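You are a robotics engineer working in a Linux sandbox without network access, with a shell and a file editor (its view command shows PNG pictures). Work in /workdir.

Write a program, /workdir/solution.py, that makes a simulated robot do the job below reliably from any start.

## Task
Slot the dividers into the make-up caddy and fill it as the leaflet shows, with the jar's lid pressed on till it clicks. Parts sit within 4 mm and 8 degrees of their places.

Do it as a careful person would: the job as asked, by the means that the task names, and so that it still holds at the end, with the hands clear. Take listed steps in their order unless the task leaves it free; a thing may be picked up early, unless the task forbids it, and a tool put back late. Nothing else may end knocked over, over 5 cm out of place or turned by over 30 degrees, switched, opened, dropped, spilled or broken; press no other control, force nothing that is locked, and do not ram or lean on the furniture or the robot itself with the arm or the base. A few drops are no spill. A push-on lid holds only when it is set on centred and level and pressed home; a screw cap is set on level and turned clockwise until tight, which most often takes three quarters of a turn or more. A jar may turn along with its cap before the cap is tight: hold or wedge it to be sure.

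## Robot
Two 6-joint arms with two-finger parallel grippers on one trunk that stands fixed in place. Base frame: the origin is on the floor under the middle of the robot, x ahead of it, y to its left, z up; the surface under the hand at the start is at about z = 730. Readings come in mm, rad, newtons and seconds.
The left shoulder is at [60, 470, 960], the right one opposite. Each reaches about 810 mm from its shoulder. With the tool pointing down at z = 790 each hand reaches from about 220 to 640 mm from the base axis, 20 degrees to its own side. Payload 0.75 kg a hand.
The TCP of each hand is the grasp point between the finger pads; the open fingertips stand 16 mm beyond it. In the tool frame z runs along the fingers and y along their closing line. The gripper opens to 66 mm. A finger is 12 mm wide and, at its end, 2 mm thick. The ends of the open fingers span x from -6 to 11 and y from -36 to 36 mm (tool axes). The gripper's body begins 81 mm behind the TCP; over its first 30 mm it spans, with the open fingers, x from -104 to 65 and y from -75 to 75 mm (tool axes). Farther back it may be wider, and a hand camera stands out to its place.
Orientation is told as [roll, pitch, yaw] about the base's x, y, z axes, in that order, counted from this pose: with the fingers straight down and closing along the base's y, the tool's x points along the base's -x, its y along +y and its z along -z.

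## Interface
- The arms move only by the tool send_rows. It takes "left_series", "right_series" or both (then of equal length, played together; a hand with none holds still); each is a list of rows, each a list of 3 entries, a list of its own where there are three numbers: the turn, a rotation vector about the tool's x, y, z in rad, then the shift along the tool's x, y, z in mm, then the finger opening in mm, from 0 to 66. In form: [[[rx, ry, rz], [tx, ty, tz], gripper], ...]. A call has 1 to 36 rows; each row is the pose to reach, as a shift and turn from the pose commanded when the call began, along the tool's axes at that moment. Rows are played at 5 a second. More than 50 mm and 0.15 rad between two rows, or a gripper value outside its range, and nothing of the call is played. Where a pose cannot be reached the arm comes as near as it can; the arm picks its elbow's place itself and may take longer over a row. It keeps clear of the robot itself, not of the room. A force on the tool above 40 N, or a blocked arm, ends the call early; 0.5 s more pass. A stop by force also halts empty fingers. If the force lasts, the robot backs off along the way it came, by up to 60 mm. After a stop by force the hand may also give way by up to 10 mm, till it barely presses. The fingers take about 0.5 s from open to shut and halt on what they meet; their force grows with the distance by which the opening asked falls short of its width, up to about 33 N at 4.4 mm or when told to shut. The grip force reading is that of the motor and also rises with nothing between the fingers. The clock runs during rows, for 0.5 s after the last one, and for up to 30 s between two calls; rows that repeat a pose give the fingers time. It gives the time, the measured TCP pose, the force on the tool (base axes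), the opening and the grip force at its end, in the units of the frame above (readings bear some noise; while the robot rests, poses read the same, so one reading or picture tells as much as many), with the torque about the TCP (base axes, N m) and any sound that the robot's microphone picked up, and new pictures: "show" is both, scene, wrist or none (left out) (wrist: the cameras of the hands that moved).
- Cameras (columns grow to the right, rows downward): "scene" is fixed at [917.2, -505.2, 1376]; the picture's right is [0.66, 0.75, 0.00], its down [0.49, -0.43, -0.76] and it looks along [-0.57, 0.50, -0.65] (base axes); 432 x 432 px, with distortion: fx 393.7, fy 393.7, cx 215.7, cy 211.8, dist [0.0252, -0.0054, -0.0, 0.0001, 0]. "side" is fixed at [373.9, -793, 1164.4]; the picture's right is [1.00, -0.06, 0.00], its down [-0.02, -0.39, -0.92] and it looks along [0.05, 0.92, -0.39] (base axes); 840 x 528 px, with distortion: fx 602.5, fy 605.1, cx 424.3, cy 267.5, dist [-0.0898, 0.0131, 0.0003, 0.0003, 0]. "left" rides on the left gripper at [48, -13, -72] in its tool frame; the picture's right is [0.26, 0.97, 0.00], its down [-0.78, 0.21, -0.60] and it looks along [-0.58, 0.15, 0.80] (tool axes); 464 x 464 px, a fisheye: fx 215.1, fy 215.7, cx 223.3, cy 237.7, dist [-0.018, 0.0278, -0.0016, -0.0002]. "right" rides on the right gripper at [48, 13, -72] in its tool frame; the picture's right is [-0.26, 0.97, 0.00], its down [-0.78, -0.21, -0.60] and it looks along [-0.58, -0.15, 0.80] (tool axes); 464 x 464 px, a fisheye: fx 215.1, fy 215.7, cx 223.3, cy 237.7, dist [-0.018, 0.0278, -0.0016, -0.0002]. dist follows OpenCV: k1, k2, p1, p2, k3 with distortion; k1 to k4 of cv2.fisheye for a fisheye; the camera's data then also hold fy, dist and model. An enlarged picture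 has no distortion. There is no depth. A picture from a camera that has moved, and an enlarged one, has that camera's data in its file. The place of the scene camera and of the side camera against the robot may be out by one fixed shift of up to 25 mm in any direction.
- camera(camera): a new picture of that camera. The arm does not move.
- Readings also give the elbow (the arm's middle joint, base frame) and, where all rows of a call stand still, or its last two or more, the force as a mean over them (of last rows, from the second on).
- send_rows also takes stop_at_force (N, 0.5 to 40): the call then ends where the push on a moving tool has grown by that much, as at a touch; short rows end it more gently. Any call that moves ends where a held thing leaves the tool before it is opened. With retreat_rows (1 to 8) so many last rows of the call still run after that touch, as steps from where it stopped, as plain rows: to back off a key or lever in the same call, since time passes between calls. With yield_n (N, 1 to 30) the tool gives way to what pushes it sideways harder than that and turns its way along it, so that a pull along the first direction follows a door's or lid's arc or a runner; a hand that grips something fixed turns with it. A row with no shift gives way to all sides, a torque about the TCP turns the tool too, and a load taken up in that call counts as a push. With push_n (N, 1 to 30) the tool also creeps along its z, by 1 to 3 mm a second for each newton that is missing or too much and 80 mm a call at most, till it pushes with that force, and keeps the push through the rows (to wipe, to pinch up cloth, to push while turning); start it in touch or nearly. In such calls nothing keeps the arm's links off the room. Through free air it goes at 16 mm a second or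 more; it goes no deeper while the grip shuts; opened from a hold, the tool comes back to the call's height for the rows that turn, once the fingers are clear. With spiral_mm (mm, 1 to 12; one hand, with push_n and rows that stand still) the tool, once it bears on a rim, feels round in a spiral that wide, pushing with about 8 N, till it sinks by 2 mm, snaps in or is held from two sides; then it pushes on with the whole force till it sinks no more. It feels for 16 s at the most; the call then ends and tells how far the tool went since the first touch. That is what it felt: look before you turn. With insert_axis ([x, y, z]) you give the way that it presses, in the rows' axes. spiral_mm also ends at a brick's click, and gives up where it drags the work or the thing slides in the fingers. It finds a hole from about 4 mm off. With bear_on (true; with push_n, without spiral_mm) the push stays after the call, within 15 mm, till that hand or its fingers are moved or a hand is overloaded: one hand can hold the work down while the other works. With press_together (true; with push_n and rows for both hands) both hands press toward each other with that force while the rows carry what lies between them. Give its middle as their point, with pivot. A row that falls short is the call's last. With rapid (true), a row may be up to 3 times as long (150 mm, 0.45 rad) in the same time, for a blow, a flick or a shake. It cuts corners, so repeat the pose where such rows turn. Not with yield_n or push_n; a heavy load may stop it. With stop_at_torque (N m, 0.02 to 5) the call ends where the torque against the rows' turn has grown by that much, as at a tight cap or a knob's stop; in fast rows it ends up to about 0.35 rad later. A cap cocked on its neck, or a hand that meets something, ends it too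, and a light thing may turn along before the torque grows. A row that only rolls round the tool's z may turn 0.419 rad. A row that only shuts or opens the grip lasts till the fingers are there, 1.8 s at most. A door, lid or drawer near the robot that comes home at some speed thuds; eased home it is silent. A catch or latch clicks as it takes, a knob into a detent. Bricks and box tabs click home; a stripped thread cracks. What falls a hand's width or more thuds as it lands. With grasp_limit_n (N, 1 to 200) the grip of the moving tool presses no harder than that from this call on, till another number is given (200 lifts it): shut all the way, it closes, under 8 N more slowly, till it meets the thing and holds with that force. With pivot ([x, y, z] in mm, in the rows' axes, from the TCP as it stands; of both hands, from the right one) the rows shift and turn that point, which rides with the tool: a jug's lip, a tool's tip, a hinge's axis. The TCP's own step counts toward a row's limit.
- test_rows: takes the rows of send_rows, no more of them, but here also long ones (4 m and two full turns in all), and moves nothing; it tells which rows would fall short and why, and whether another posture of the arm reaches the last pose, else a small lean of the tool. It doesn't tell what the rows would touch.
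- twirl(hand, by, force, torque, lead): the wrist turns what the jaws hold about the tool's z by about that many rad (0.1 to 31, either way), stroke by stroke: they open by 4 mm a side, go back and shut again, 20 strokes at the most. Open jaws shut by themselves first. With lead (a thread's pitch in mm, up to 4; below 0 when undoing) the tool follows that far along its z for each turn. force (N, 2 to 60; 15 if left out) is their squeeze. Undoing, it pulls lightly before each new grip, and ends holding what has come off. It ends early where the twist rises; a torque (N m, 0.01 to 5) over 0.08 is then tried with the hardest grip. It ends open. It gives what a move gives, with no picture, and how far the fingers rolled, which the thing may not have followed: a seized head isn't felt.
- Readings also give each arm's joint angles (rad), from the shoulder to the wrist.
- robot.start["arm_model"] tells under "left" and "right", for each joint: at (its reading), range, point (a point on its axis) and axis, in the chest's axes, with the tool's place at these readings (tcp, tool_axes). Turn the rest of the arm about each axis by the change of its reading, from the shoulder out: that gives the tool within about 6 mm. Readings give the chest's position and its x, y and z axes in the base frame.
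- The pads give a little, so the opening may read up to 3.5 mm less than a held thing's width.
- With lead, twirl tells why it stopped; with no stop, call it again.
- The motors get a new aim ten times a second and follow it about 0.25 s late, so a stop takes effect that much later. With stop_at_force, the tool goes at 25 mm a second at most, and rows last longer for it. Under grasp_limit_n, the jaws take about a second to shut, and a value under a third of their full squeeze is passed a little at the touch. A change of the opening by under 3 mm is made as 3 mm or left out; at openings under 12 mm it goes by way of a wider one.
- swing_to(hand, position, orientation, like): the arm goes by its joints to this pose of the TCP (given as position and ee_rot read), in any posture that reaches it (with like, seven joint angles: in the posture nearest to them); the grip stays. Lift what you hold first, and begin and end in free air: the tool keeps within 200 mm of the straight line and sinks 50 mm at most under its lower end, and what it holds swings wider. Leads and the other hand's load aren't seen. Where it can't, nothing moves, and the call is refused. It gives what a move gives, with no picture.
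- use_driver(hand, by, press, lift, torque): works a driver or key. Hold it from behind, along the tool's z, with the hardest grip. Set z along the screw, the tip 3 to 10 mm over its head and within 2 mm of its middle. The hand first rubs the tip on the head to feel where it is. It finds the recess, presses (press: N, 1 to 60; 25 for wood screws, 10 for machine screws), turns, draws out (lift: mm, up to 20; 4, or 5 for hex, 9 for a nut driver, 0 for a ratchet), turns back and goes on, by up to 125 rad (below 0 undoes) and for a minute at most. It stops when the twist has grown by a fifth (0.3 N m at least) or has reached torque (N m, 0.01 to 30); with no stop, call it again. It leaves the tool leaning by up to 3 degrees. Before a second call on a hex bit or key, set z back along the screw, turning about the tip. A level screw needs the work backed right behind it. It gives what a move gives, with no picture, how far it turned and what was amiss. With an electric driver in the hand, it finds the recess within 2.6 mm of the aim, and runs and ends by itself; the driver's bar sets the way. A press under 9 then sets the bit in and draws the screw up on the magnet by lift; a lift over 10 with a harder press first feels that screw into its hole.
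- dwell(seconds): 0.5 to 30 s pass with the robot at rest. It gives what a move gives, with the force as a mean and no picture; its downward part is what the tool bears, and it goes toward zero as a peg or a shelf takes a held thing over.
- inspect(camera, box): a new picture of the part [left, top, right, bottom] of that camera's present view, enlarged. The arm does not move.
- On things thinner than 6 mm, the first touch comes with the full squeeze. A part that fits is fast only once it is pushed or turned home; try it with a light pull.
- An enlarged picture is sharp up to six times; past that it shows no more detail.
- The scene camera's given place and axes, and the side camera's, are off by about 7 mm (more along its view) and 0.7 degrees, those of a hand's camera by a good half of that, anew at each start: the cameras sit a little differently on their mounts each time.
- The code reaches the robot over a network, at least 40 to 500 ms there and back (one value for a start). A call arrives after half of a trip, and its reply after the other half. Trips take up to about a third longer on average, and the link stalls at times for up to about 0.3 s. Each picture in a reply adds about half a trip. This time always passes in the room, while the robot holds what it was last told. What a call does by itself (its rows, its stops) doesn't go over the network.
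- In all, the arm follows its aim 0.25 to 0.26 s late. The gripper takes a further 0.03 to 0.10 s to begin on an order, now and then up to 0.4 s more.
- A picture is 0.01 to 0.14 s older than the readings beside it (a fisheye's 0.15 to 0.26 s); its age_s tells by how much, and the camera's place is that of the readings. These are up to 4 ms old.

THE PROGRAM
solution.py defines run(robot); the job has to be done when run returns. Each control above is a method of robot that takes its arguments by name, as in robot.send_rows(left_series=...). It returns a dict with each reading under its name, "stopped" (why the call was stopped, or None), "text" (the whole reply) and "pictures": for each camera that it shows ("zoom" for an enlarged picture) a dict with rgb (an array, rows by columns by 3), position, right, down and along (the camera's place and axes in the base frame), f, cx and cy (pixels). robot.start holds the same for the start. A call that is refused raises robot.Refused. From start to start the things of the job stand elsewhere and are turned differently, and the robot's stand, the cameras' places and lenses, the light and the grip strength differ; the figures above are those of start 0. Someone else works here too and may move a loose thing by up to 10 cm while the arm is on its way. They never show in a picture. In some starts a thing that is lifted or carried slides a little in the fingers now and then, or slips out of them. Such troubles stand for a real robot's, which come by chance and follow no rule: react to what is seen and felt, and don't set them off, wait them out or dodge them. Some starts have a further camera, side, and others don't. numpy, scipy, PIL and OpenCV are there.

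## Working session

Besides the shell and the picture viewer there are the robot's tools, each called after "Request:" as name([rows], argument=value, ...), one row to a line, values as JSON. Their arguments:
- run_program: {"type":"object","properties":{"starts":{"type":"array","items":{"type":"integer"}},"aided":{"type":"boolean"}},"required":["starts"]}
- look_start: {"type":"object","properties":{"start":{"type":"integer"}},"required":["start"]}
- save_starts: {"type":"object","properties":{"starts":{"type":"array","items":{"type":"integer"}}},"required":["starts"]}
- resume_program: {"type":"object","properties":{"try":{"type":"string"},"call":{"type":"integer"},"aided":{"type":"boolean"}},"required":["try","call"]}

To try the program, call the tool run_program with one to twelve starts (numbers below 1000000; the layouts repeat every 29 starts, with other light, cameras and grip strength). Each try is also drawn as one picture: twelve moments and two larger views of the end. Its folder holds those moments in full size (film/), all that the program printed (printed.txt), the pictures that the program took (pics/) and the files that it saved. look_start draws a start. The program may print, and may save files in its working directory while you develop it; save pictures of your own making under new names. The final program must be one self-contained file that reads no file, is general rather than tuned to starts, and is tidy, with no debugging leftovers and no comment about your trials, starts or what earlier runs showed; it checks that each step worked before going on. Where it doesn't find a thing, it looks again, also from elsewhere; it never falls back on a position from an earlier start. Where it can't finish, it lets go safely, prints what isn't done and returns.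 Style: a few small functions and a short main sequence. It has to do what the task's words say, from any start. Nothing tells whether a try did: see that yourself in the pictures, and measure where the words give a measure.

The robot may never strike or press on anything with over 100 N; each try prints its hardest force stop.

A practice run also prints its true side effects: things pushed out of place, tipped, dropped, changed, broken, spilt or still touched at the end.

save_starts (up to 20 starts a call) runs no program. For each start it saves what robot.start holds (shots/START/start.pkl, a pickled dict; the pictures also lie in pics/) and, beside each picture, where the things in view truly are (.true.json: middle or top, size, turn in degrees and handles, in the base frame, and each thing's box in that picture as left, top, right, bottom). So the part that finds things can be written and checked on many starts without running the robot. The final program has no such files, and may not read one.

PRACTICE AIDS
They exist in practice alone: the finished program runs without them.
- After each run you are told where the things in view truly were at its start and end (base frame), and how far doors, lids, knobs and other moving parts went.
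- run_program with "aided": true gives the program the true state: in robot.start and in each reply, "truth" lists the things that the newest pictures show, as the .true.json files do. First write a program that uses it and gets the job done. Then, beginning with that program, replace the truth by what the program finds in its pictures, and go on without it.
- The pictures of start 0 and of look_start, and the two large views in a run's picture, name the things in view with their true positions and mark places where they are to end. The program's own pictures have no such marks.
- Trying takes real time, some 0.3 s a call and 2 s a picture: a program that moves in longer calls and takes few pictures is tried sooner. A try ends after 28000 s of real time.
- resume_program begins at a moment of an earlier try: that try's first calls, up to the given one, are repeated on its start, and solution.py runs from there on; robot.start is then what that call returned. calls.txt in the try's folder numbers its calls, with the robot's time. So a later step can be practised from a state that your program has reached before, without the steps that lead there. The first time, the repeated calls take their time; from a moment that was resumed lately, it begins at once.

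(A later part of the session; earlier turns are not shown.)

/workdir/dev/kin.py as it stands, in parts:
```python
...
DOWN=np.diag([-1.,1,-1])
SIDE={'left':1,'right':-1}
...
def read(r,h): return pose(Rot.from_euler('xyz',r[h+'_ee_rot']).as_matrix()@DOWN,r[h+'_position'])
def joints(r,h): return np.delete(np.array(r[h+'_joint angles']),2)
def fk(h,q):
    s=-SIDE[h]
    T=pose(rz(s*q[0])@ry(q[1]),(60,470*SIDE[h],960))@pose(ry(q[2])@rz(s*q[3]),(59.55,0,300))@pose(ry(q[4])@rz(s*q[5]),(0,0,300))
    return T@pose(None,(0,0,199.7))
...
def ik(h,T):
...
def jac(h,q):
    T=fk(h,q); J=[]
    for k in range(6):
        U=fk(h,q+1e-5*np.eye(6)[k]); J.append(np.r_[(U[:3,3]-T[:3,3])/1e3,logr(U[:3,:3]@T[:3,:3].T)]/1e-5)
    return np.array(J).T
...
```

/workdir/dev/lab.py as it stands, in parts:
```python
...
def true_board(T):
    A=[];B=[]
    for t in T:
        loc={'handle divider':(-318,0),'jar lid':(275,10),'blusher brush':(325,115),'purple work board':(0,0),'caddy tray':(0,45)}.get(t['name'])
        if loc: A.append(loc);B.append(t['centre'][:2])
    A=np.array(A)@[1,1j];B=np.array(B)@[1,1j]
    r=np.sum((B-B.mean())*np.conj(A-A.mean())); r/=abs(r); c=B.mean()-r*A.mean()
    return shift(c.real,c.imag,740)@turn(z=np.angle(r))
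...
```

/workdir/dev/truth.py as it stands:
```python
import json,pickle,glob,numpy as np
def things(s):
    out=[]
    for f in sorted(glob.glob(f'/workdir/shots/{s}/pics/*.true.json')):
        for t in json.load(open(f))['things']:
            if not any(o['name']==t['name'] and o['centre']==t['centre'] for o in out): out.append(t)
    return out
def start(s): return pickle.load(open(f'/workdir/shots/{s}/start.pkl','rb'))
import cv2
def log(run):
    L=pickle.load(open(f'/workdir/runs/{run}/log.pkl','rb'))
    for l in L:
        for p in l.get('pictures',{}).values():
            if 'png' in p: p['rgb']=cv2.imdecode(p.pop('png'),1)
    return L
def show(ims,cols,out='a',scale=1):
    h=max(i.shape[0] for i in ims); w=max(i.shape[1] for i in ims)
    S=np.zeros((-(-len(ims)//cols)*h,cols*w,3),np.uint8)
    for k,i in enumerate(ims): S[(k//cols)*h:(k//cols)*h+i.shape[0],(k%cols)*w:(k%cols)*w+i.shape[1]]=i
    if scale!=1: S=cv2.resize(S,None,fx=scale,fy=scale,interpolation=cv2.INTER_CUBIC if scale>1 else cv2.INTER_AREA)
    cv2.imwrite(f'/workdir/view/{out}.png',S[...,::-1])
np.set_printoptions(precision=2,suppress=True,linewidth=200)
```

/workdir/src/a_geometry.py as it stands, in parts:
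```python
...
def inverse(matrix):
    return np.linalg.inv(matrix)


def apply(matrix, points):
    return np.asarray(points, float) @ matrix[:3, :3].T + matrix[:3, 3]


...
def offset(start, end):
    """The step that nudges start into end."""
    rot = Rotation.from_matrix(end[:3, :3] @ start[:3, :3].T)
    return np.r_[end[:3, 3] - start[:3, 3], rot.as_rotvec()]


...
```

Request:
run_program(starts=[0,8,17], aided=true)

```text
start 0: the program ran to its end; ended at 90 s after 40 calls; force stops 2, the hardest at 47 N; side effects: none; picture: runs/008_start0/film.png
truly, at the start (base frame, mm): short divider middle [482.0, 302.0, 758.0], turned -3.0 degrees; short divider middle [480.0, 252.0, 758.0], turned -3.0 degrees; handle divider middle [485.0, 352.0, 788.0], turned -3.0 degrees; lipstick holder middle [351.0, 246.0, 766.0], turned -2.0 degrees; gold lipstick middle [374.0, 184.0, 775.0], turned 72.0 degrees; gold lipstick middle [579.0, 187.0, 775.0], turned -180.0 degrees; gold lipstick middle [324.0, -125.0, 775.0], turned 179.0 degrees; gold lipstick middle [327.0, -23.0, 775.0], turned -175.0 degrees; brush stand middle [632.0, 291.0, 768.0], turned 116.0 degrees; blusher brush middle [569.0, -296.0, 807.0], turned -93.0 degrees; cotton pad jar middle [471.0, -146.0, 769.0], turned -93.0 degrees; toner bottle middle [571.0, -140.0, 799.0], turned -93.0 degrees; cologne bottle middle [486.0, -320.0, 782.0], turned 75.0 degrees; cold cream jar middle [386.0, -126.0, 769.0], turned 6.0 degrees; jar lid middle [466.0, -241.0, 753.0], turned -93.0 degrees; purple work board middle [469.0, 35.0, 752.0], turned -93.0 degrees
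truly, at the end (base frame, mm): short divider middle [482.0, 302.0, 758.0], turned -3.0 degrees; short divider middle [480.0, 253.0, 758.0], turned -3.0 degrees; handle divider middle [485.0, 352.0, 788.0], turned -3.0 degrees; lipstick holder middle [351.0, 246.0, 766.0], turned -2.0 degrees; gold lipstick middle [374.0, 185.0, 775.0], turned 72.0 degrees; gold lipstick middle [579.0, 187.0, 775.0], turned -180.0 degrees; gold lipstick middle [324.0, -124.0, 775.0], turned 179.0 degrees; gold lipstick middle [327.0, -22.0, 775.0], turned -175.0 degrees; brush stand middle [632.0, 291.0, 768.0], turned 116.0 degrees; blusher brush middle [569.0, -295.0, 807.0], turned -93.0 degrees; cotton pad jar middle [471.0, -145.0, 769.0], turned -93.0 degrees; toner bottle middle [571.0, -140.0, 799.0], turned -93.0 degrees; cologne bottle middle [487.0, -319.0, 782.0], turned 75.0 degrees; cold cream jar middle [386.0, -125.0, 769.0], turned 6.0 degrees; jar lid middle [466.0, -240.0, 753.0], turned -93.0 degrees; purple work board middle [470.0, 35.0, 752.0], turned -93.0 degrees
STOP plain stopped in row 4 (right hand): the force on the tool passed its limit at 47 N (the readings are from after the stop); the commanded pose is now the measured one
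STOP saf stopped in row 9 (right hand): the force on the tool changed by as much as was asked; the commanded pose now lies on the row's line, as far along as the tool got
STOP saf stopped in row 19 (right hand): the force on the tool changed by as much as was asked; the commanded pose now lies on the row's line, as far along as the tool got
STOP push stopped in row 8 (right hand): the force on the tool passed its limit at 42 N (the readings are from after the stop); the commanded pose is now the measured one

start 8: the program ran to its end; ended at 218 s after 148 calls; force stops 0; side effects: none; picture: runs/008_start8/film.png
truly, at the start (base frame, mm): short divider middle [417.0, 296.0, 758.0], turned 5.0 degrees; short divider middle [421.0, 247.0, 758.0], turned 5.0 degrees; handle divider middle [413.0, 346.0, 788.0], turned 5.0 degrees; lipstick holder middle [284.0, 248.0, 766.0], turned 79.0 degrees; gold lipstick middle [336.0, 374.0, 775.0], turned -69.0 degrees; gold lipstick middle [591.0, 77.0, 775.0], turned 161.0 degrees; gold lipstick middle [301.0, -151.0, 775.0], turned 39.0 degrees; gold lipstick middle [319.0, -30.0, 775.0], turned 124.0 degrees; brush stand middle [288.0, 148.0, 768.0], turned -14.0 degrees; blusher brush middle [582.0, -285.0, 807.0], turned -85.0 degrees; cotton pad jar middle [465.0, -149.0, 769.0], turned -85.0 degrees; toner bottle middle [564.0, -131.0, 799.0], turned -85.0 degrees; cologne bottle middle [571.0, -215.0, 782.0], turned -85.0 degrees; cold cream jar middle [382.0, -215.0, 769.0], turned 132.0 degrees; jar lid middle [473.0, -244.0, 753.0], turned -85.0 degrees; purple work board middle [440.0, 29.0, 752.0], turned -85.0 degrees
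truly, at the end (base frame, mm): short divider middle [417.0, 296.0, 758.0], turned 5.0 degrees; short divider middle [421.0, 247.0, 758.0], turned 5.0 degrees; handle divider middle [413.0, 346.0, 788.0], turned 5.0 degrees; lipstick holder middle [284.0, 248.0, 766.0], turned 79.0 degrees; gold lipstick middle [336.0, 374.0, 775.0], turned -69.0 degrees; gold lipstick middle [591.0, 77.0, 775.0], turned 161.0 degrees; gold lipstick middle [301.0, -151.0, 775.0], turned 39.0 degrees; gold lipstick middle [319.0, -30.0, 775.0], turned 124.0 degrees; brush stand middle [288.0, 148.0, 768.0], turned -14.0 degrees; blusher brush middle [582.0, -285.0, 807.0], turned -85.0 degrees; cotton pad jar middle [465.0, -149.0, 769.0], turned -85.0 degrees; toner bottle middle [564.0, -131.0, 799.0], turned -85.0 degrees; cologne bottle middle [571.0, -215.0, 782.0], turned -85.0 degrees; cold cream jar middle [382.0, -215.0, 769.0], turned 132.0 degrees; jar lid middle [473.0, -244.0, 753.0], turned -85.0 degrees; caddy tray middle [484.0, 33.0, 756.0], turned -85.0 degrees

start 17: the program ran to its end; ended at 244 s after 148 calls; force stops 0; side effects: none; picture: runs/008_start17/film.png
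truly, at the start (base frame, mm): short divider middle [334.0, 218.0, 758.0], turned 0.0 degrees; short divider middle [334.0, 168.0, 758.0], turned 0.0 degrees; handle divider middle [335.0, 268.0, 788.0], turned 0.0 degrees; lipstick holder middle [248.0, 104.0, 766.0], turned 139.0 degrees; gold lipstick middle [481.0, 16.0, 775.0], turned -46.0 degrees; gold lipstick middle [328.0, 125.0, 775.0], turned -46.0 degrees; gold lipstick middle [238.0, -168.0, 775.0], turned -28.0 degrees; gold lipstick middle [207.0, -112.0, 775.0], turned -1.0 degrees; brush stand middle [465.0, 184.0, 768.0], turned -70.0 degrees; blusher brush middle [445.0, -376.0, 807.0], turned -90.0 degrees; cotton pad jar middle [341.0, -230.0, 769.0], turned -90.0 degrees; toner bottle middle [441.0, -221.0, 799.0], turned -90.0 degrees; cologne bottle middle [241.0, -362.0, 782.0], turned 36.0 degrees; cold cream jar middle [260.0, -246.0, 769.0], turned -75.0 degrees; jar lid middle [340.0, -325.0, 753.0], turned -90.0 degrees; caddy tray middle [377.0, -50.0, 756.0], turned -90.0 degrees
truly, at the end (base frame, mm): short divider middle [334.0, 218.0, 758.0], turned 0.0 degrees; short divider middle [334.0, 168.0, 758.0], turned 0.0 degrees; handle divider middle [335.0, 268.0, 788.0], turned 0.0 degrees; lipstick holder middle [248.0, 104.0, 766.0], turned 139.0 degrees; gold lipstick middle [481.0, 16.0, 775.0], turned -46.0 degrees; gold lipstick middle [328.0, 125.0, 775.0], turned -46.0 degrees; gold lipstick middle [238.0, -168.0, 775.0], turned -28.0 degrees; gold lipstick middle [207.0, -112.0, 775.0], turned -1.0 degrees; brush stand middle [465.0, 184.0, 768.0], turned -70.0 degrees; blusher brush middle [445.0, -376.0, 807.0], turned -90.0 degrees; cotton pad jar middle [341.0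, -230.0, 769.0], turned -90.0 degrees; toner bottle middle [441.0, -221.0, 799.0], turned -90.0 degrees; cologne bottle middle [241.0, -362.0, 782.0], turned 36.0 degrees; cold cream jar middle [260.0, -246.0, 769.0], turned -75.0 degrees; jar lid middle [340.0, -325.0, 753.0], turned -90.0 degrees; make-up caddy leaflet middle [692.0, -127.0, 863.0], turned -80.0 degrees
```

```bash
cd /workdir/dev && cat > t14.py <<'E'
from lab import *
import kin
L=log('008_start0'); h='right'
for l in L[3:]:
    q=kin.joints(l,h); qc=kin.ik(h,l['cmd'][h])
    print(l['tag'].ljust(6),l['time_s'],l['cmd'][h][:3,3].round(1),l[h+'_position'],l.get(h+'_mean force',l[h+'_force']),((qc-q)*1e3).round().astype(int))
    if l['tag'] in('push','spiral'): print('   ',[x for x in l['text'].split('\n') if not x.startswith(('left','right_','right j','chest','time'))])
for s in (8,17):
    L=log(f'008_start{s}')
    for h in ['left']:
      R={}
      for l in L:
        if l['hand']=='both' and l['tag']!='pre': R.setdefault(l['tag'],[]).append((kin.ik(h,l['cmd'][h])-kin.joints(l,h))*1e3)
      for k,v in R.items(): print(s,k.ljust(8),np.mean(v[2:],0).round().astype(int),np.std(v[2:],0).round(1))
E
python t14.py
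```

```text
       5.5 [ 344.  -248.8  906. ] [345.6, -248.4, 913.7] [-0.1, -0.7, 3.3] [ 1 18  5  5 -5 -9]
       6.8 [ 344.  -248.8  826. ] [348.2, -246.2, 834.7] [1.2, 2.1, 3.7] [ 1 19 10  3 -9  0]
ref    9.4 [ 344.  -248.8  786. ] [348.8, -245.8, 793.5] [2.3, 1.4, 3.8] [ 1 16  9  3 -6 -2]
plain  10.9 [ 344.  -248.8  780. ] [349.3, -245.3, 786.9] [2.14, 2.11, 4.04] [ 1 14 11  3 -4 -2]
plain  12.4 [ 344.  -248.8  776. ] [348.5, -245.9, 782.6] [1.26, 1.61, 4.01] [ 1 14  7  3 -5 -2]
plain  13.9 [ 344.  -248.8  772. ] [349.1, -245.6, 778.7] [2.04, 1.75, 4.4] [ 1 13  8  3 -3 -3]
plain  15.4 [ 344.  -248.8  768. ] [348.9, -245.5, 774.6] [1.77, 1.62, 4.54] [ 1 14  8  3 -3 -3]
plain  16.8 [ 344.  -248.8  764. ] [349.0, -245.3, 770.7] [1.72, 1.82, 4.16] [ 1 14  8  3 -3 -3]
plain  18.4 [ 344.  -248.8  760. ] [348.5, -246.2, 766.1] [1.61, 1.67, 3.92] [ 1 14  7  3 -3 -3]
plain  19.8 [ 344.  -248.8  756. ] [348.1, -246.0, 762.1] [0.83, 0.39, 4.39] [ 1 15  7  3 -3 -3]
plain  21.3 [ 344.  -248.8  752. ] [348.3, -246.1, 758.1] [0.92, 0.97, 3.74] [ 1 14  7  3 -4 -3]
plain  22.8 [ 344.  -248.8  748. ] [348.4, -245.9, 757.0] [-2.35, -2.65, 13.49] [  1  24   6   5 -11  -5]
plain  24.3 [ 344.  -248.8  744. ] [348.6, -245.9, 756.9] [-7.22, -6.23, 26.3] [  1  36   5   5 -21  -5]
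plain  25.6 [ 344.  -248.8  740. ] [348.1, -245.0, 757.5] [-12.17, -9.63, 37.43] [  1  51   2  -5 -30   3]
azero  26.8 [ 348.1 -245.   757.5] [348.3, -245.3, 757.5] [-0.18, 0.47, 0.93] [ 2  1  0 -4  0  6]
aup    27.8 [ 344.  -248.8  826. ] [339.7, -253.5, 814.5] [-1.5, -1.6, -7.0] [  1 -23 -15   9  17  -5]
aref   30.4 [ 344.  -248.8  786. ] [347.4, -246.7, 791.1] [1.6, 2.5, 4.9] [ 1 11  5  2 -4  2]
saf    32.9 [ 344.  -248.8  716. ] [347.7, -246.5, 757.4] [-0.9, -1.1, 6.7] [   2  129   -6   -5 -108    9]
bzero  34.0 [ 347.7 -246.5  757.4] [347.7, -246.5, 757.4] [-0.98, -0.67, 6.14] [ 0  1  0 -2  0  2]
bup    35.0 [ 344.  -248.8  826. ] [339.3, -252.4, 815.2] [-1.6, -0.4, -6.6] [  2 -23 -13  -7  12   9]
bref   37.7 [ 344.  -248.8  786. ] [347.5, -246.2, 791.5] [2.2, 1.3, 4.1] [ 1 11  9 -2 -8 -3]
saf    42.2 [ 344.  -248.8  716. ] [347.8, -246.4, 757.4] [-0.6, -1.3, 5.6] [   2  129   -6   -7 -110    5]
czero  43.3 [ 347.8 -246.4  757.4] [347.8, -246.4, 757.4] [-0.49, -0.43, 4.7] [-1  1  0  0 -1  2]
cup    44.3 [ 344.  -248.8  826. ] [339.0, -253.3, 815.1] [-1.1, -1.6, -6.6] [  1 -23 -11   7   8 -10]
cref   47.0 [ 344.  -248.8  786. ] [347.2, -247.0, 791.8] [3.4, 0.8, 4.7] [ -1  14   5   9  -8 -10]
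push   51.6 [ 344.  -248.8  786. ] [347.0, -247.6, 756.9] [-6.85, -5.98, 11.57] [ -1 -94  12  12  80 -10]
    ['stops so far: 1, the hardest at 47 N']
dzero  52.6 [ 347.  -247.6  756.9] [347.0, -247.6, 756.9] [-9.75, -8.49, 15.75] [-1  0  1  1 -2  1]
dup    53.7 [ 344.  -248.8  826. ] [340.7, -250.4, 811.7] [-2.3, -0.5, -5.7] [ -1 -39  -4  -2  19   2]
dref   56.4 [ 344.  -248.8  786. ] [349.3, -243.9, 788.0] [2.0, 2.4, 4.1] [-1 -3 16 -3  5  2]
push   58.6 [ 344.  -248.8  786. ] [347.7, -245.2, 757.0] [-3.67, -3.35, 8.51] [  1 -97  18  -5  80   3]
    ['stops so far: 2, the hardest at 47 N', 'stopped in row 8 (right hand): the force on the tool passed its limit at 42 N (the readings are from after the stop); the commanded pose is now the measured one']
ezero  59.6 [ 347.7 -245.2  757. ] [347.7, -245.2, 757.0] [-1.44, -0.49, 7.79] [ 1  0  2 -1 -2  1]
eup    60.7 [ 344.  -248.8  826. ] [341.6, -249.4, 818.1] [2.4, 2.2, -5.3] [  1 -22  -2  -7   8   7]
eref   63.4 [ 344.  -248.8  786. ] [347.6, -245.5, 791.4] [1.3, 1.5, 3.7] [ 1 11  9 -5 -4  5]
spiral 83.6 [ 344.  -248.8  786. ] [343.1, -243.4, 757.6] [0.76, -0.65, 9.09] [-13 -80 -24   5 146 -30]
    ['the right tool went since the first touch: [-2.9, 2.3, 0.3]', 'stops so far: 2, the hardest at 47 N']
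fzero  84.7 [ 343.1 -243.4  757.6] [343.1, -243.4, 757.6] [3.82, 0.65, 10.07] [ 2  1  1 -5 -2  6]
fup    85.7 [ 344.  -248.8  826. ] [331.4, -255.1, 804.4] [-1.3, -0.4, -6.1] [-10 -50 -18   9   3  -7]
fref   88.4 [ 344.  -248.8  786. ] [339.3, -249.7, 782.2] [1.8, 2.3, 3.6] [ -8 -10   0   9 -13  -7]
       89.8 [ 344.  -248.8  906. ] [335.9, -252.7, 884.2] [0.2, -0.2, -6.1] [ -8 -49 -16   7   0  -2]
8 1,2,1    [  4  14 -13  -5   3   6] [1.  1.7 2.6 1.4 2.6 1.1]
8 1,2,-1   [ -1 -33   4 -14  -5   4] [1.  1.9 3.3 2.4 3.4 0.8]
8 1,5,1    [ 4 11 -9 -5  4  4] [1.9 2.  3.4 2.5 1.5 2.2]
8 1,5,-1   [ -2 -37  14 -13 -12   2] [1.2 1.8 2.4 2.7 1.6 2.2]
8 1,12,1   [ 3 11 -9  1  3  2] [0.6 2.5 3.8 1.3 2.2 1.2]
8 1,12,-1  [  0 -31   3 -14  -6   3] [0.7 2.8 4.9 3.  4.1 1.4]
8 3,2,1    [ 3 11 -8 -5  1  3] [0.4 1.3 2.  1.4 1.5 0.4]
8 3,2,-1   [ -1 -33   8 -14 -10   6] [1.5 2.2 2.  2.8 3.7 1.6]
8 3,5,1    [ 3 12 -8 -3  2  3] [1.  3.1 5.2 1.4 4.8 1.4]
8 3,5,-1   [ -1 -35  11 -17 -12   8] [0.9 1.2 3.7 1.9 2.9 1.3]
8 3,12,1   [  3  13 -10  -3   4   4] [1.8 3.3 5.8 2.9 4.2 2.8]
8 3,12,-1  [  0 -37  14 -13 -11   6] [1.2 2.7 3.7 1.3 4.1 1.2]
8 8,2,1    [ 3 12 -7 -7  1  6] [0.6 1.7 1.7 2.3 1.7 1.9]
8 8,2,-1   [  0 -32   7 -15  -8   8] [0.7 0.7 2.  2.8 2.  1.4]
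8 8,5,1    [ 4 12 -6 -5  2  4] [1.9 1.  1.8 3.2 2.  2.6]
8 8,5,-1   [ -1 -32   8 -15  -7   6] [1.4 1.7 3.8 2.1 3.1 3.9]
8 8,12,1   [ 3 11 -6 -4  0  4] [1.9 2.3 3.1 2.9 3.3 2.3]
8 8,12,-1  [  0 -34   6 -16  -7   9] [1.6 3.2 3.9 3.2 3.1 2. ]
17 1,2,1    [ 3 10 -8 -7  0  3] [1.3 2.4 2.2 1.7 2.7 0.4]
17 1,2,-1   [  1 -35  13 -18 -12   6] [1.5 0.7 1.1 1.7 1.3 1.3]
17 1,5,1    [ 3  9 -6 -5  0  5] [0.5 1.7 2.  1.9 2.  1.6]
17 1,5,-1   [  1 -33   8 -18  -7   9] [1.  2.8 4.1 2.6 3.9 1.6]
17 1,12,1   [ 3  8 -6 -5 -1  5] [0.5 2.4 4.5 1.9 3.8 2.8]
17 1,12,-1  [  1 -34  12 -18 -10   5] [1.  1.7 2.1 2.3 2.2 1.4]
17 3,2,1    [ 4 11 -8 -9  1  6] [1.2 3.  2.6 1.5 3.4 0.7]
17 3,2,-1   [  1 -31   6 -18  -4   8] [0.7 1.6 2.8 2.  2.8 1.2]
17 3,5,1    [ 5 11 -7 -8  0  7] [1.  2.  4.3 1.  4.3 0.8]
17 3,5,-1   [  0 -31   8 -18  -8   5] [1.4 2.6 3.7 2.6 3.9 1. ]
17 3,12,1   [  3  12 -11  -5   3   3] [1.4 1.4 1.8 3.2 1.2 2.6]
17 3,12,-1  [  1 -30   6 -21  -5   9] [1.  2.7 4.1 2.2 4.  2. ]
17 8,2,1    [  3  13 -11 -11   3   8] [0.6 1.3 1.2 2.1 1.  1.9]
17 8,2,-1   [  1 -29   4 -19  -7   8] [1.1 1.5 2.2 3.4 2.1 1.5]
17 8,5,1    [  4  13 -10  -9   2   5] [1.  3.1 3.9 2.5 5.  1.8]
17 8,5,-1   [  1 -31   7 -20  -9   9] [1.4 1.6 3.1 3.5 4.1 2.1]
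17 8,12,1   [  3  15 -14  -5   5   4] [0.7 1.2 1.5 2.4 1.  1.6]
17 8,12,-1  [  1 -31   7 -20  -8  10] [1.4 1.3 2.2 2.8 2.3 2. ]
```

```bash
cd /workdir/dev && cat > t14.py <<'E'
from lab import *
import kin
for s in (8,):
    L=log(f'008_start{s}')
    for h in ['left','right']:
      R={}
      for l in L:
        if l['hand']=='both' and l['tag']!='pre': R.setdefault(l['tag'],[]).append(offset(l['cmd'][h],kin.read(l,h))*[1,1,1,1e3,1e3,1e3])
      for k,v in R.items():
        v=np.array(v[1:]); A=np.c_[np.ones(6),np.arange(6)]; r=v-A@np.linalg.lstsq(A,v,rcond=None)[0]
        if h=='left' or k[0]=='3': print(s,h[0],k.ljust(8),np.mean(v,0).round(1),(np.std(r,0)*1.22).round(1))
      if h=='left': print(np.array(R['8,5,1']).round(1)); print(np.array(R['3,12,1']).round(1))
E
python t14.py
```

```text
8 l 1,2,1    [-0.5  2.3  3.6 -5.2 -2.2  0.7] [0.3 0.2 0.4 2.2 1.4 0.8]
8 l 1,2,-1   [ -2.4  -2.6 -19.    8.7  35.3  -3.2] [0.3 0.2 0.4 3.1 1.  0.7]
8 l 1,5,1    [ 0.1  1.9  3.5 -6.1 -3.1  1.1] [0.3 0.2 0.4 1.  3.1 0.4]
8 l 1,5,-1   [ -1.5  -3.1 -17.7   8.8  35.1  -1.1] [0.5 0.4 0.3 2.2 1.8 0.5]
8 l 1,12,1   [ 0.9  2.3  3.6 -3.1 -5.7  2.3] [0.3 0.4 0.4 0.7 2.  0.5]
8 l 1,12,-1  [ -2.4  -1.6 -18.    8.5  33.7  -0.4] [0.6 0.3 0.8 1.6 3.4 0.4]
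8 l 3,2,1    [-0.1  1.2  3.8 -6.9 -1.8  1.8] [0.5 0.3 0.4 2.2 2.5 0.8]
8 l 3,2,-1   [ -2.3  -2.2 -17.9   8.8  37.2  -2.4] [0.5 0.6 0.4 2.1 2.6 1. ]
8 l 3,5,1    [-0.1  1.8  4.3 -5.2 -4.   0.5] [0.5 0.8 0.7 2.5 3.1 1.4]
8 l 3,5,-1   [ -1.8  -2.4 -17.3   6.9  35.4  -4.3] [0.4 0.5 0.6 1.8 1.4 0.9]
8 l 3,12,1   [ 0.4  1.9  3.6 -5.9 -3.6  2.1] [1.  0.2 0.3 1.2 4.  1.8]
8 l 3,12,-1  [ -1.2  -2.3 -17.9   9.8  33.6  -3.4] [0.5 0.8 0.3 2.  1.2 0.8]
8 l 8,2,1    [-0.5  1.1  4.5 -7.5 -2.4 -1.3] [0.3 0.3 0.5 2.2 1.1 1. ]
8 l 8,2,-1   [ -1.8  -2.2 -17.1   7.5  33.9  -4.3] [0.3 0.4 0.5 1.8 0.9 0.7]
8 l 8,5,1    [-0.2  1.2  4.6 -7.5 -3.8  0.1] [0.6 0.7 0.6 1.7 2.  0.9]
8 l 8,5,-1   [ -1.8  -2.3 -17.4   8.   34.1  -3.9] [0.3 1.1 1.  2.7 2.  2. ]
8 l 8,12,1   [ 0.1  1.4  4.6 -6.9 -3.   0.7] [0.6 0.9 0.8 3.3 2.5 2.6]
8 l 8,12,-1  [ -2.1  -1.8 -17.4   8.5  33.1  -5.1] [0.7 0.6 0.7 3.  1.8 1.4]
[[-1.   1.9  3.8 -5.1 -3.  -3.5]
 [-0.8  1.1  3.7 -7.4 -4.1 -2.3]
 [-0.4  1.8  4.3 -7.3 -0.9 -0. ]
 [ 0.8  2.2  4.6 -8.7 -3.8 -0. ]
 [-0.4  0.5  5.6 -9.9 -2.4  1.4]
 [-0.2  0.5  4.1 -5.3 -4.2  1.1]
 [-0.1  1.2  5.1 -6.2 -7.7  0.5]]
[[ 0.1  2.6  2.9 -5.9 -4.4  2.4]
 [ 0.5  2.7  3.  -6.  -0.8  3.7]
 [-0.2  1.9  3.4 -3.8 -5.8  3.5]
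 [ 1.6  2.   3.6 -7.1 -0.2 -0.4]
 [ 1.5  1.7  4.1 -5.8 -8.9  0.6]
 [-0.7  1.7  4.  -6.9 -5.1  2.6]
 [-0.3  1.2  3.7 -5.8 -0.6  2.5]]
8 r 3,2,1    [-0.5 -2.2  3.5 -0.6 -6.3  0.4] [0.5 0.8 0.4 1.4 1.8 2.2]
8 r 3,2,-1   [ -1.4   1.2 -18.3 -12.9  30.3  -2.1] [0.3 0.4 0.8 2.5 2.3 2.7]
8 r 3,5,1    [-0.2 -2.4  3.6  0.5 -6.5  0.6] [0.3 0.4 1.  2.4 3.7 1.9]
8 r 3,5,-1   [ -1.5   0.9 -17.4 -13.4  29.7  -1.9] [0.5 0.8 0.2 2.1 2.7 3.1]
8 r 3,12,1   [ 0.  -2.7  3.5 -0.3 -7.2  0.1] [0.9 0.3 0.6 1.7 3.2 3. ]
8 r 3,12,-1  [ -1.4   1.3 -17.7 -15.9  29.1  -1.1] [0.5 0.6 0.1 1.5 2.1 2.6]
```

```bash
cd /workdir/dev && cat > t15.py <<'E'
from lab import *
import kin
for s in range(0,12):
    r=truth.start(s); h='left'; q=kin.joints(r,h); print(r['left_position'],r['left_ee_rot'],r['right_ee_rot'],q, round((q[1]+q[2]+q[4]-np.pi)*1e3))
D=[]
for run in [f'007_start{s}' for s in (3,4,7,9,12,16,18,19,20,21,24,27)]+['008_start8','008_start17','005_start0','006_start0']:
    L=pickle.load(open(f'/workdir/runs/{run}/log.pkl','rb'))
    for h in kin.SIDE:
        prev=kin.joints(L[0],h); T0=kin.read(L[0],h); q0=kin.ik(h,T0); sag=q0[1]+q0[2]+q0[4]-np.pi
        E=kin.fk(h,q0-sag*np.array([0,.45,.45,0,.1,0]))@inverse(T0)
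        for l in L[1:]:
            if 'left_position' not in l: continue
            q=kin.joints(l,h)
            if l['hand']==h or l['tag']=='pre':
                qc=kin.ik(h,E@l['cmd'][h])
                if qc is not None and abs(qc-q).max()<.08: D.append((q,qc-q,q-prev,kin.jac(h,q)[2],kin.SIDE[h]))
            prev=q
q,e,d,G,S=map(np.array,zip(*D))
for k in range(6):
    m=abs(d[:,k])>.008; s=np.sign(d[m,k]); g=G[m,k]
    for name,A in (('1,s',np.c_[np.ones(m.sum()),s]),('g,s',np.c_[g,s]),('1,g,s,s|g|',np.c_[np.ones(m.sum()),g,s,s*abs(g)])):
        y=e[m,k]*1e3; w=np.ones(len(y))
        for it in range(10):
            c=np.linalg.lstsq(A*w[:,None],y*w,rcond=1e-3)[0]; w=1/np.sqrt(1+((y-A@c)/4)**2)
        print(k,name,m.sum(),c.round(1),round(1.48*np.median(abs(y-A@c)),1))
E
python t15.py
```

```text
[329.9, 129.8, 1051.2] [0.01, 0.007, -0.002] [-0.009, 0.011, 0.002] [0.9  0.27 1.24 0.   1.64 0.9 ] 12
[386.8, 159.2, 961.8] [0.009, 0.011, -0.002] [-0.01, 0.007, 0.0] [0.76 0.35 1.42 0.   1.39 0.76] 14
[378.2, 178.5, 1010.8] [0.007, 0.009, 0.0] [-0.011, 0.005, 0.002] [0.74 0.26 1.39 0.   1.5  0.74] 10
[335.1, 115.4, 1003.0] [0.011, 0.009, 0.0] [-0.007, 0.009, 0.002] [0.91 0.33 1.32 0.   1.51 0.91] 13
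[348.2, 285.9, 1085.6] [0.005, 0.01, 0.0] [-0.012, 0.012, 0.002] [ 0.57 -0.05  1.54  0.    1.66  0.57] 12
[342.1, 90.7, 1036.7] [0.01, 0.009, -0.002] [-0.005, 0.012, 0.002] [0.93 0.42 1.06 0.   1.68 0.93] 14
[324.0, 143.5, 995.2] [0.01, 0.007, -0.002] [-0.011, 0.009, 0.0] [0.89 0.23 1.49 0.   1.44 0.89] 12
[347.8, 64.6, 987.0] [0.012, 0.009, -0.002] [-0.011, 0.005, 0.0] [0.95 0.52 1.07 0.   1.57 0.95] 12
[336.4, 112.5, 1037.7] [0.012, 0.006, 0.0] [-0.008, 0.011, 0.002] [ 0.91  0.34  1.19 -0.    1.63  0.91] 14
[319.1, 155.7, 1063.5] [0.01, 0.007, 0.002] [-0.009, 0.005, 0.0] [0.88 0.17 1.33 0.   1.65 0.88] 14
[336.3, 111.8, 1009.6] [0.011, 0.007, 0.002] [-0.007, 0.007, 0.002] [0.92 0.34 1.28 0.   1.54 0.92] 12
[352.8, 29.8, 1002.5] [0.01, 0.009, -0.002] [-0.009, 0.007, -0.002] [0.98 0.68 0.73 0.   1.74 0.98] 14
0 1,s 523 [1.1 2.5] 2.5
0 g,s 523 [-0.   2.5] 2.7
0 1,g,s,s|g| 523 [ 1.1 -0.   2.5  0. ] 2.5
1 1,s 419 [-11.5  17.1] 6.6
1 g,s 419 [24.9 18.5] 5.1
1 1,g,s,s|g| 419 [ 8.  42.7  8.9 21.5] 4.6
2 1,s 520 [-7.9 10. ] 5.8
2 g,s 520 [23.4  9.8] 5.8
2 1,g,s,s|g| 520 [-6.2  5.3 12.1 -6.5] 5.7
3 1,s 151 [-2.1 -0.3] 5.0
3 g,s 151 [-152.3   -0.6] 5.6
3 1,g,s,s|g| 151 [ -2.  -42.7  -2.5 446.5] 4.4
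4 1,s 510 [-2.7  5.5] 5.7
4 g,s 510 [48.7  5.3] 5.8
4 1,g,s,s|g| 510 [-1.6 22.4  4.6 18.3] 5.6
5 1,s 522 [1.7 3.9] 4.2
5 g,s 522 [-0.   3.8] 4.6
5 1,g,s,s|g| 522 [1.7 0.  3.9 0. ] 4.2
```

```bash
cd /workdir/dev
python - <<'E'
from lab import *
names={}
for f in sorted(glob.glob('/workdir/runs/00[578]*/log.pkl')):
    s=int(f.split('start')[1].split('/')[0]); B=true_board(truth.things(s)); Bi=inverse(B); yb=np.degrees(np.arctan2(B[1,0],B[0,0]))
    for l in pickle.load(open(f,'rb')):
        for t in l.get('truth',[]):
            if t['name'] not in SHAPES and t['name'] not in('caddy tray','purple work board'): names[(t['name'],s)]=(apply(Bi,t['centre']).round(),t['size'],round(t['yaw']-yb),t['tilt'])
for s in range(40):
    B=true_board(truth.things(s)); Bi=inverse(B); yb=np.degrees(np.arctan2(B[1,0],B[0,0]))
    for t in truth.things(s):
        if t['name'] not in SHAPES and t['name'] not in('caddy tray','purple work board'): names[(t['name'],s)]=(apply(Bi,t['centre']).round(),t['size'],round(t['yaw']-yb),t['tilt'])
for k in sorted(names): print(k,names[k])
ims=[truth.start(s)['pictures']['side']['rgb'] for s in (21,7,18,24)]
show(ims,2)
E
```

```text
Traceback (most recent call last):
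  File "<stdin>", line 7, in <module>
KeyError: 'size'
```

View /workdir/view/a.png

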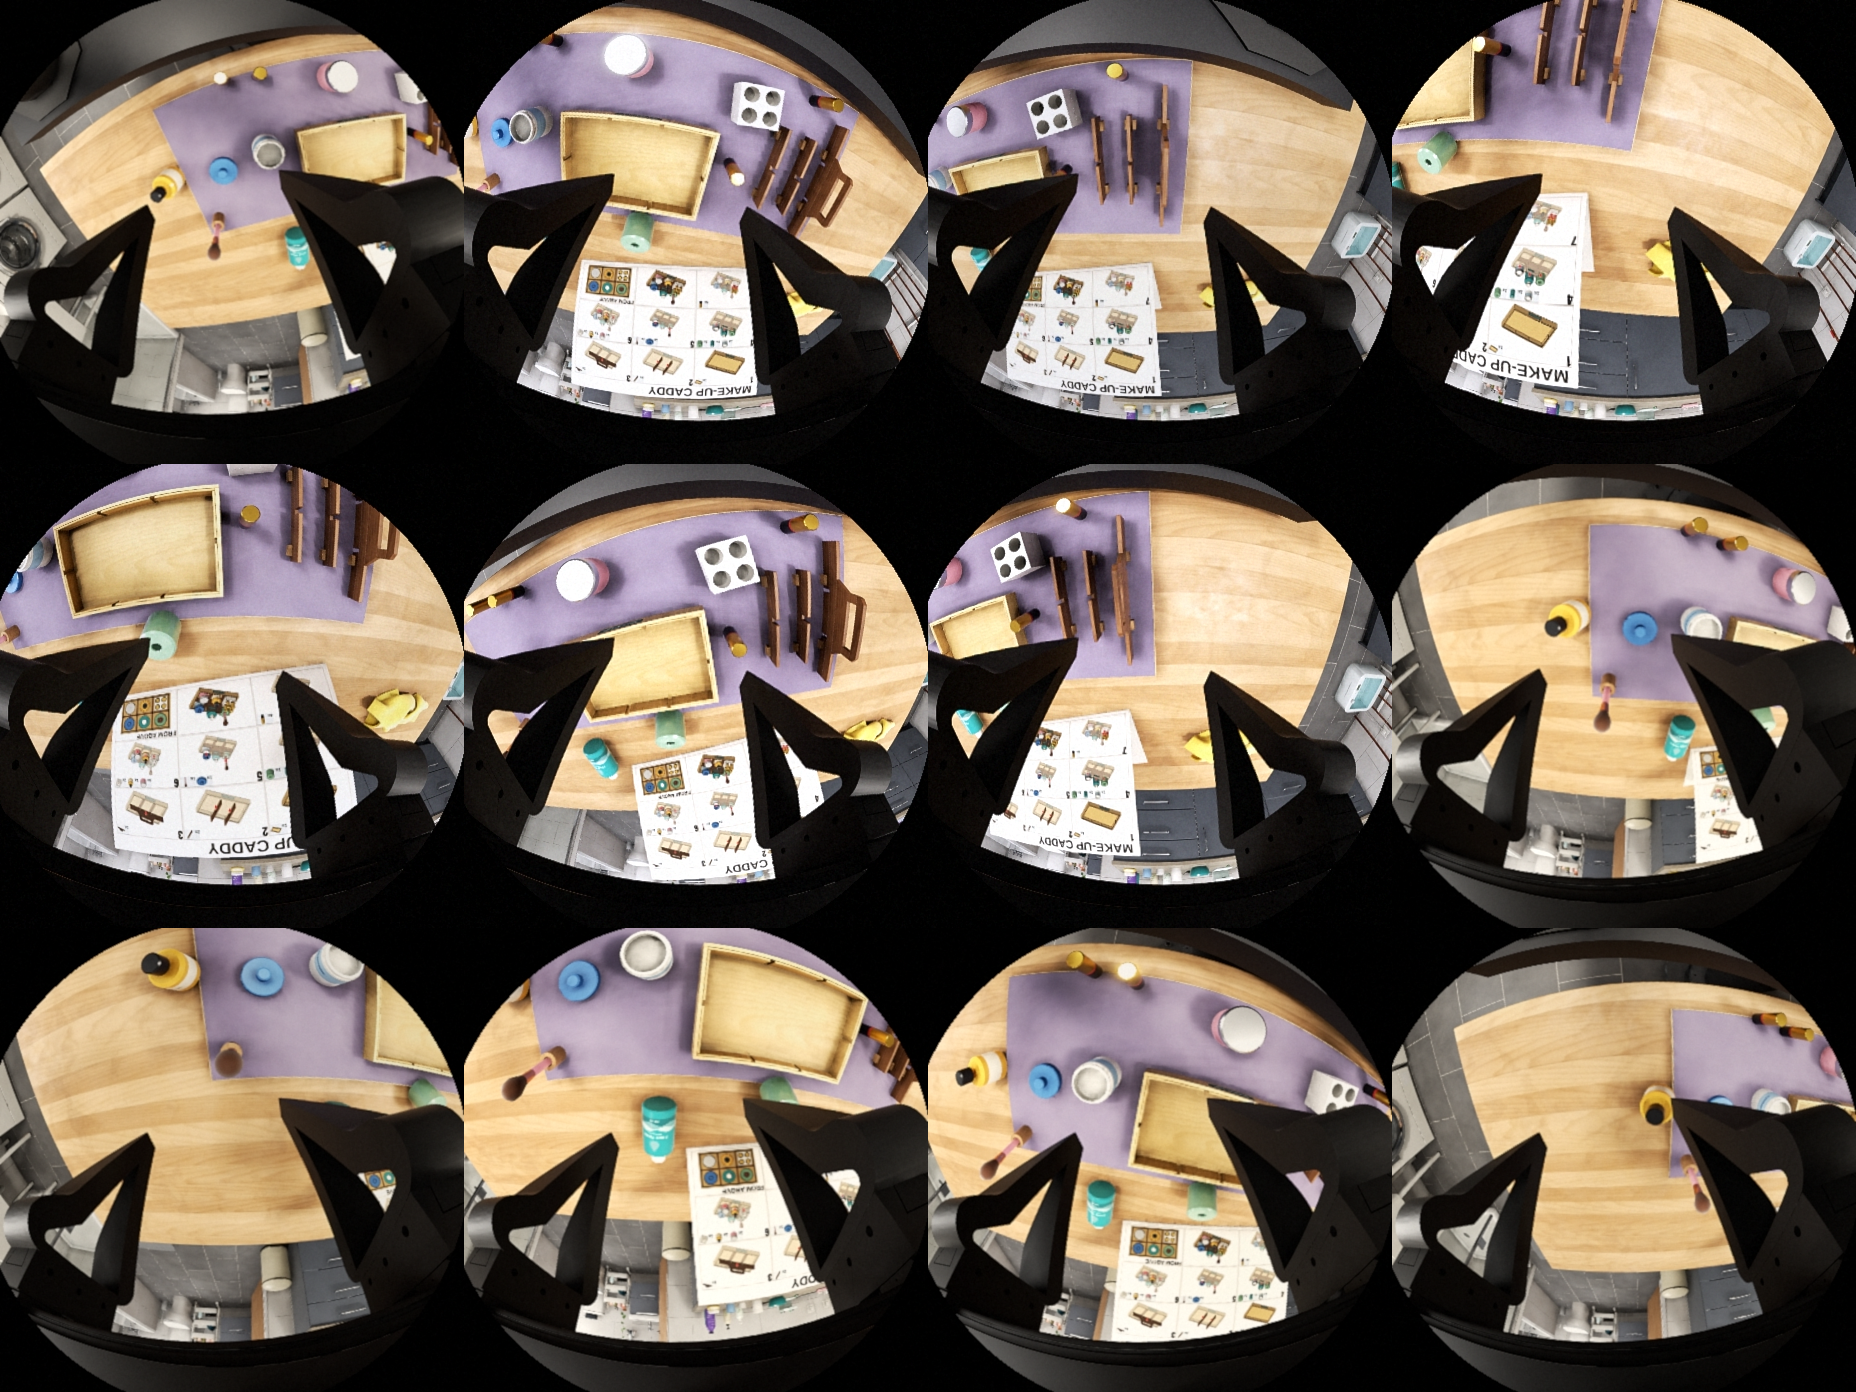

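```bash
cd /workdir/dev && python - <<'E'
from lab import *
names={}
def add(t,s):
    if t['name'] not in SHAPES and t['name'] not in('caddy tray','purple work board'):
        B=BS[s]; Bi=inverse(B); yb=np.degrees(np.arctan2(B[1,0],B[0,0]))
        names[(t['name'],s)]=(apply(Bi,t['centre']).round(),t.get('size'),round(t.get('yaw',0)-yb),t.get('tilt')) if 'centre' in t else t
BS={s:true_board(truth.things(s)) for s in range(40)}
for f in sorted(glob.glob('/workdir/runs/00[578]*/log.pkl')):
    s=int(f.split('start')[1].split('/')[0])
    for l in pickle.load(open(f,'rb')):
        for t in l.get('truth',[]): add(t,s)
for s in range(40):
    for t in truth.things(s): add(t,s)
seen={}
for k in sorted(names):
    seen[k[0]]=seen.get(k[0],0)+1
    if seen[k[0]]<(14 if 'leaf' in k[0] else 4): print(k,names[k])
ims=[truth.start(s)['pictures']['side']['rgb'] for s in (21,7,18,24)]
show(ims,2)
E
```

```text
('face cloth', 18) (array([-543.,  357.,    8.]), None, 80, None)
('face cloth', 20) (array([-543.,  357.,    8.]), None, 87, None)
('face cloth', 27) (array([-543.,  356.,    8.]), None, 88, None)
('make-up caddy leaflet', 3) (array([-109.,  370.,  123.]), [420.0, 193.0, 265.0], 9, 0)
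('make-up caddy leaflet', 4) (array([-89., 331., 123.]), [420.0, 193.0, 265.0], 0, 0)
('make-up caddy leaflet', 7) (array([ 94., 372., 123.]), [420.0, 193.0, 265.0], 6, 0)
('make-up caddy leaflet', 9) (array([128., 346., 123.]), [420.0, 193.0, 265.0], -12, 0)
('make-up caddy leaflet', 12) (array([-78., 363., 123.]), [420.0, 193.0, 265.0], -7, 0)
('make-up caddy leaflet', 16) (array([ 51., 369., 123.]), [420.0, 193.0, 265.0], -1, 0)
('make-up caddy leaflet', 17) (array([ 74., 360., 123.]), [420.0, 193.0, 265.0], 10, 0)
('make-up caddy leaflet', 18) (array([119., 373., 123.]), [420.0, 193.0, 265.0], -1, 0)
('make-up caddy leaflet', 19) (array([-88., 332., 123.]), [420.0, 193.0, 265.0], 6, 0)
('make-up caddy leaflet', 20) (array([ -3., 373., 123.]), [420.0, 193.0, 265.0], -3, 0)
('make-up caddy leaflet', 24) (array([-85., 357., 123.]), [420.0, 193.0, 265.0], 7, 0)
('make-up caddy leaflet', 27) (array([ 76., 349., 123.]), [420.0, 193.0, 265.0], -2, 0)
```

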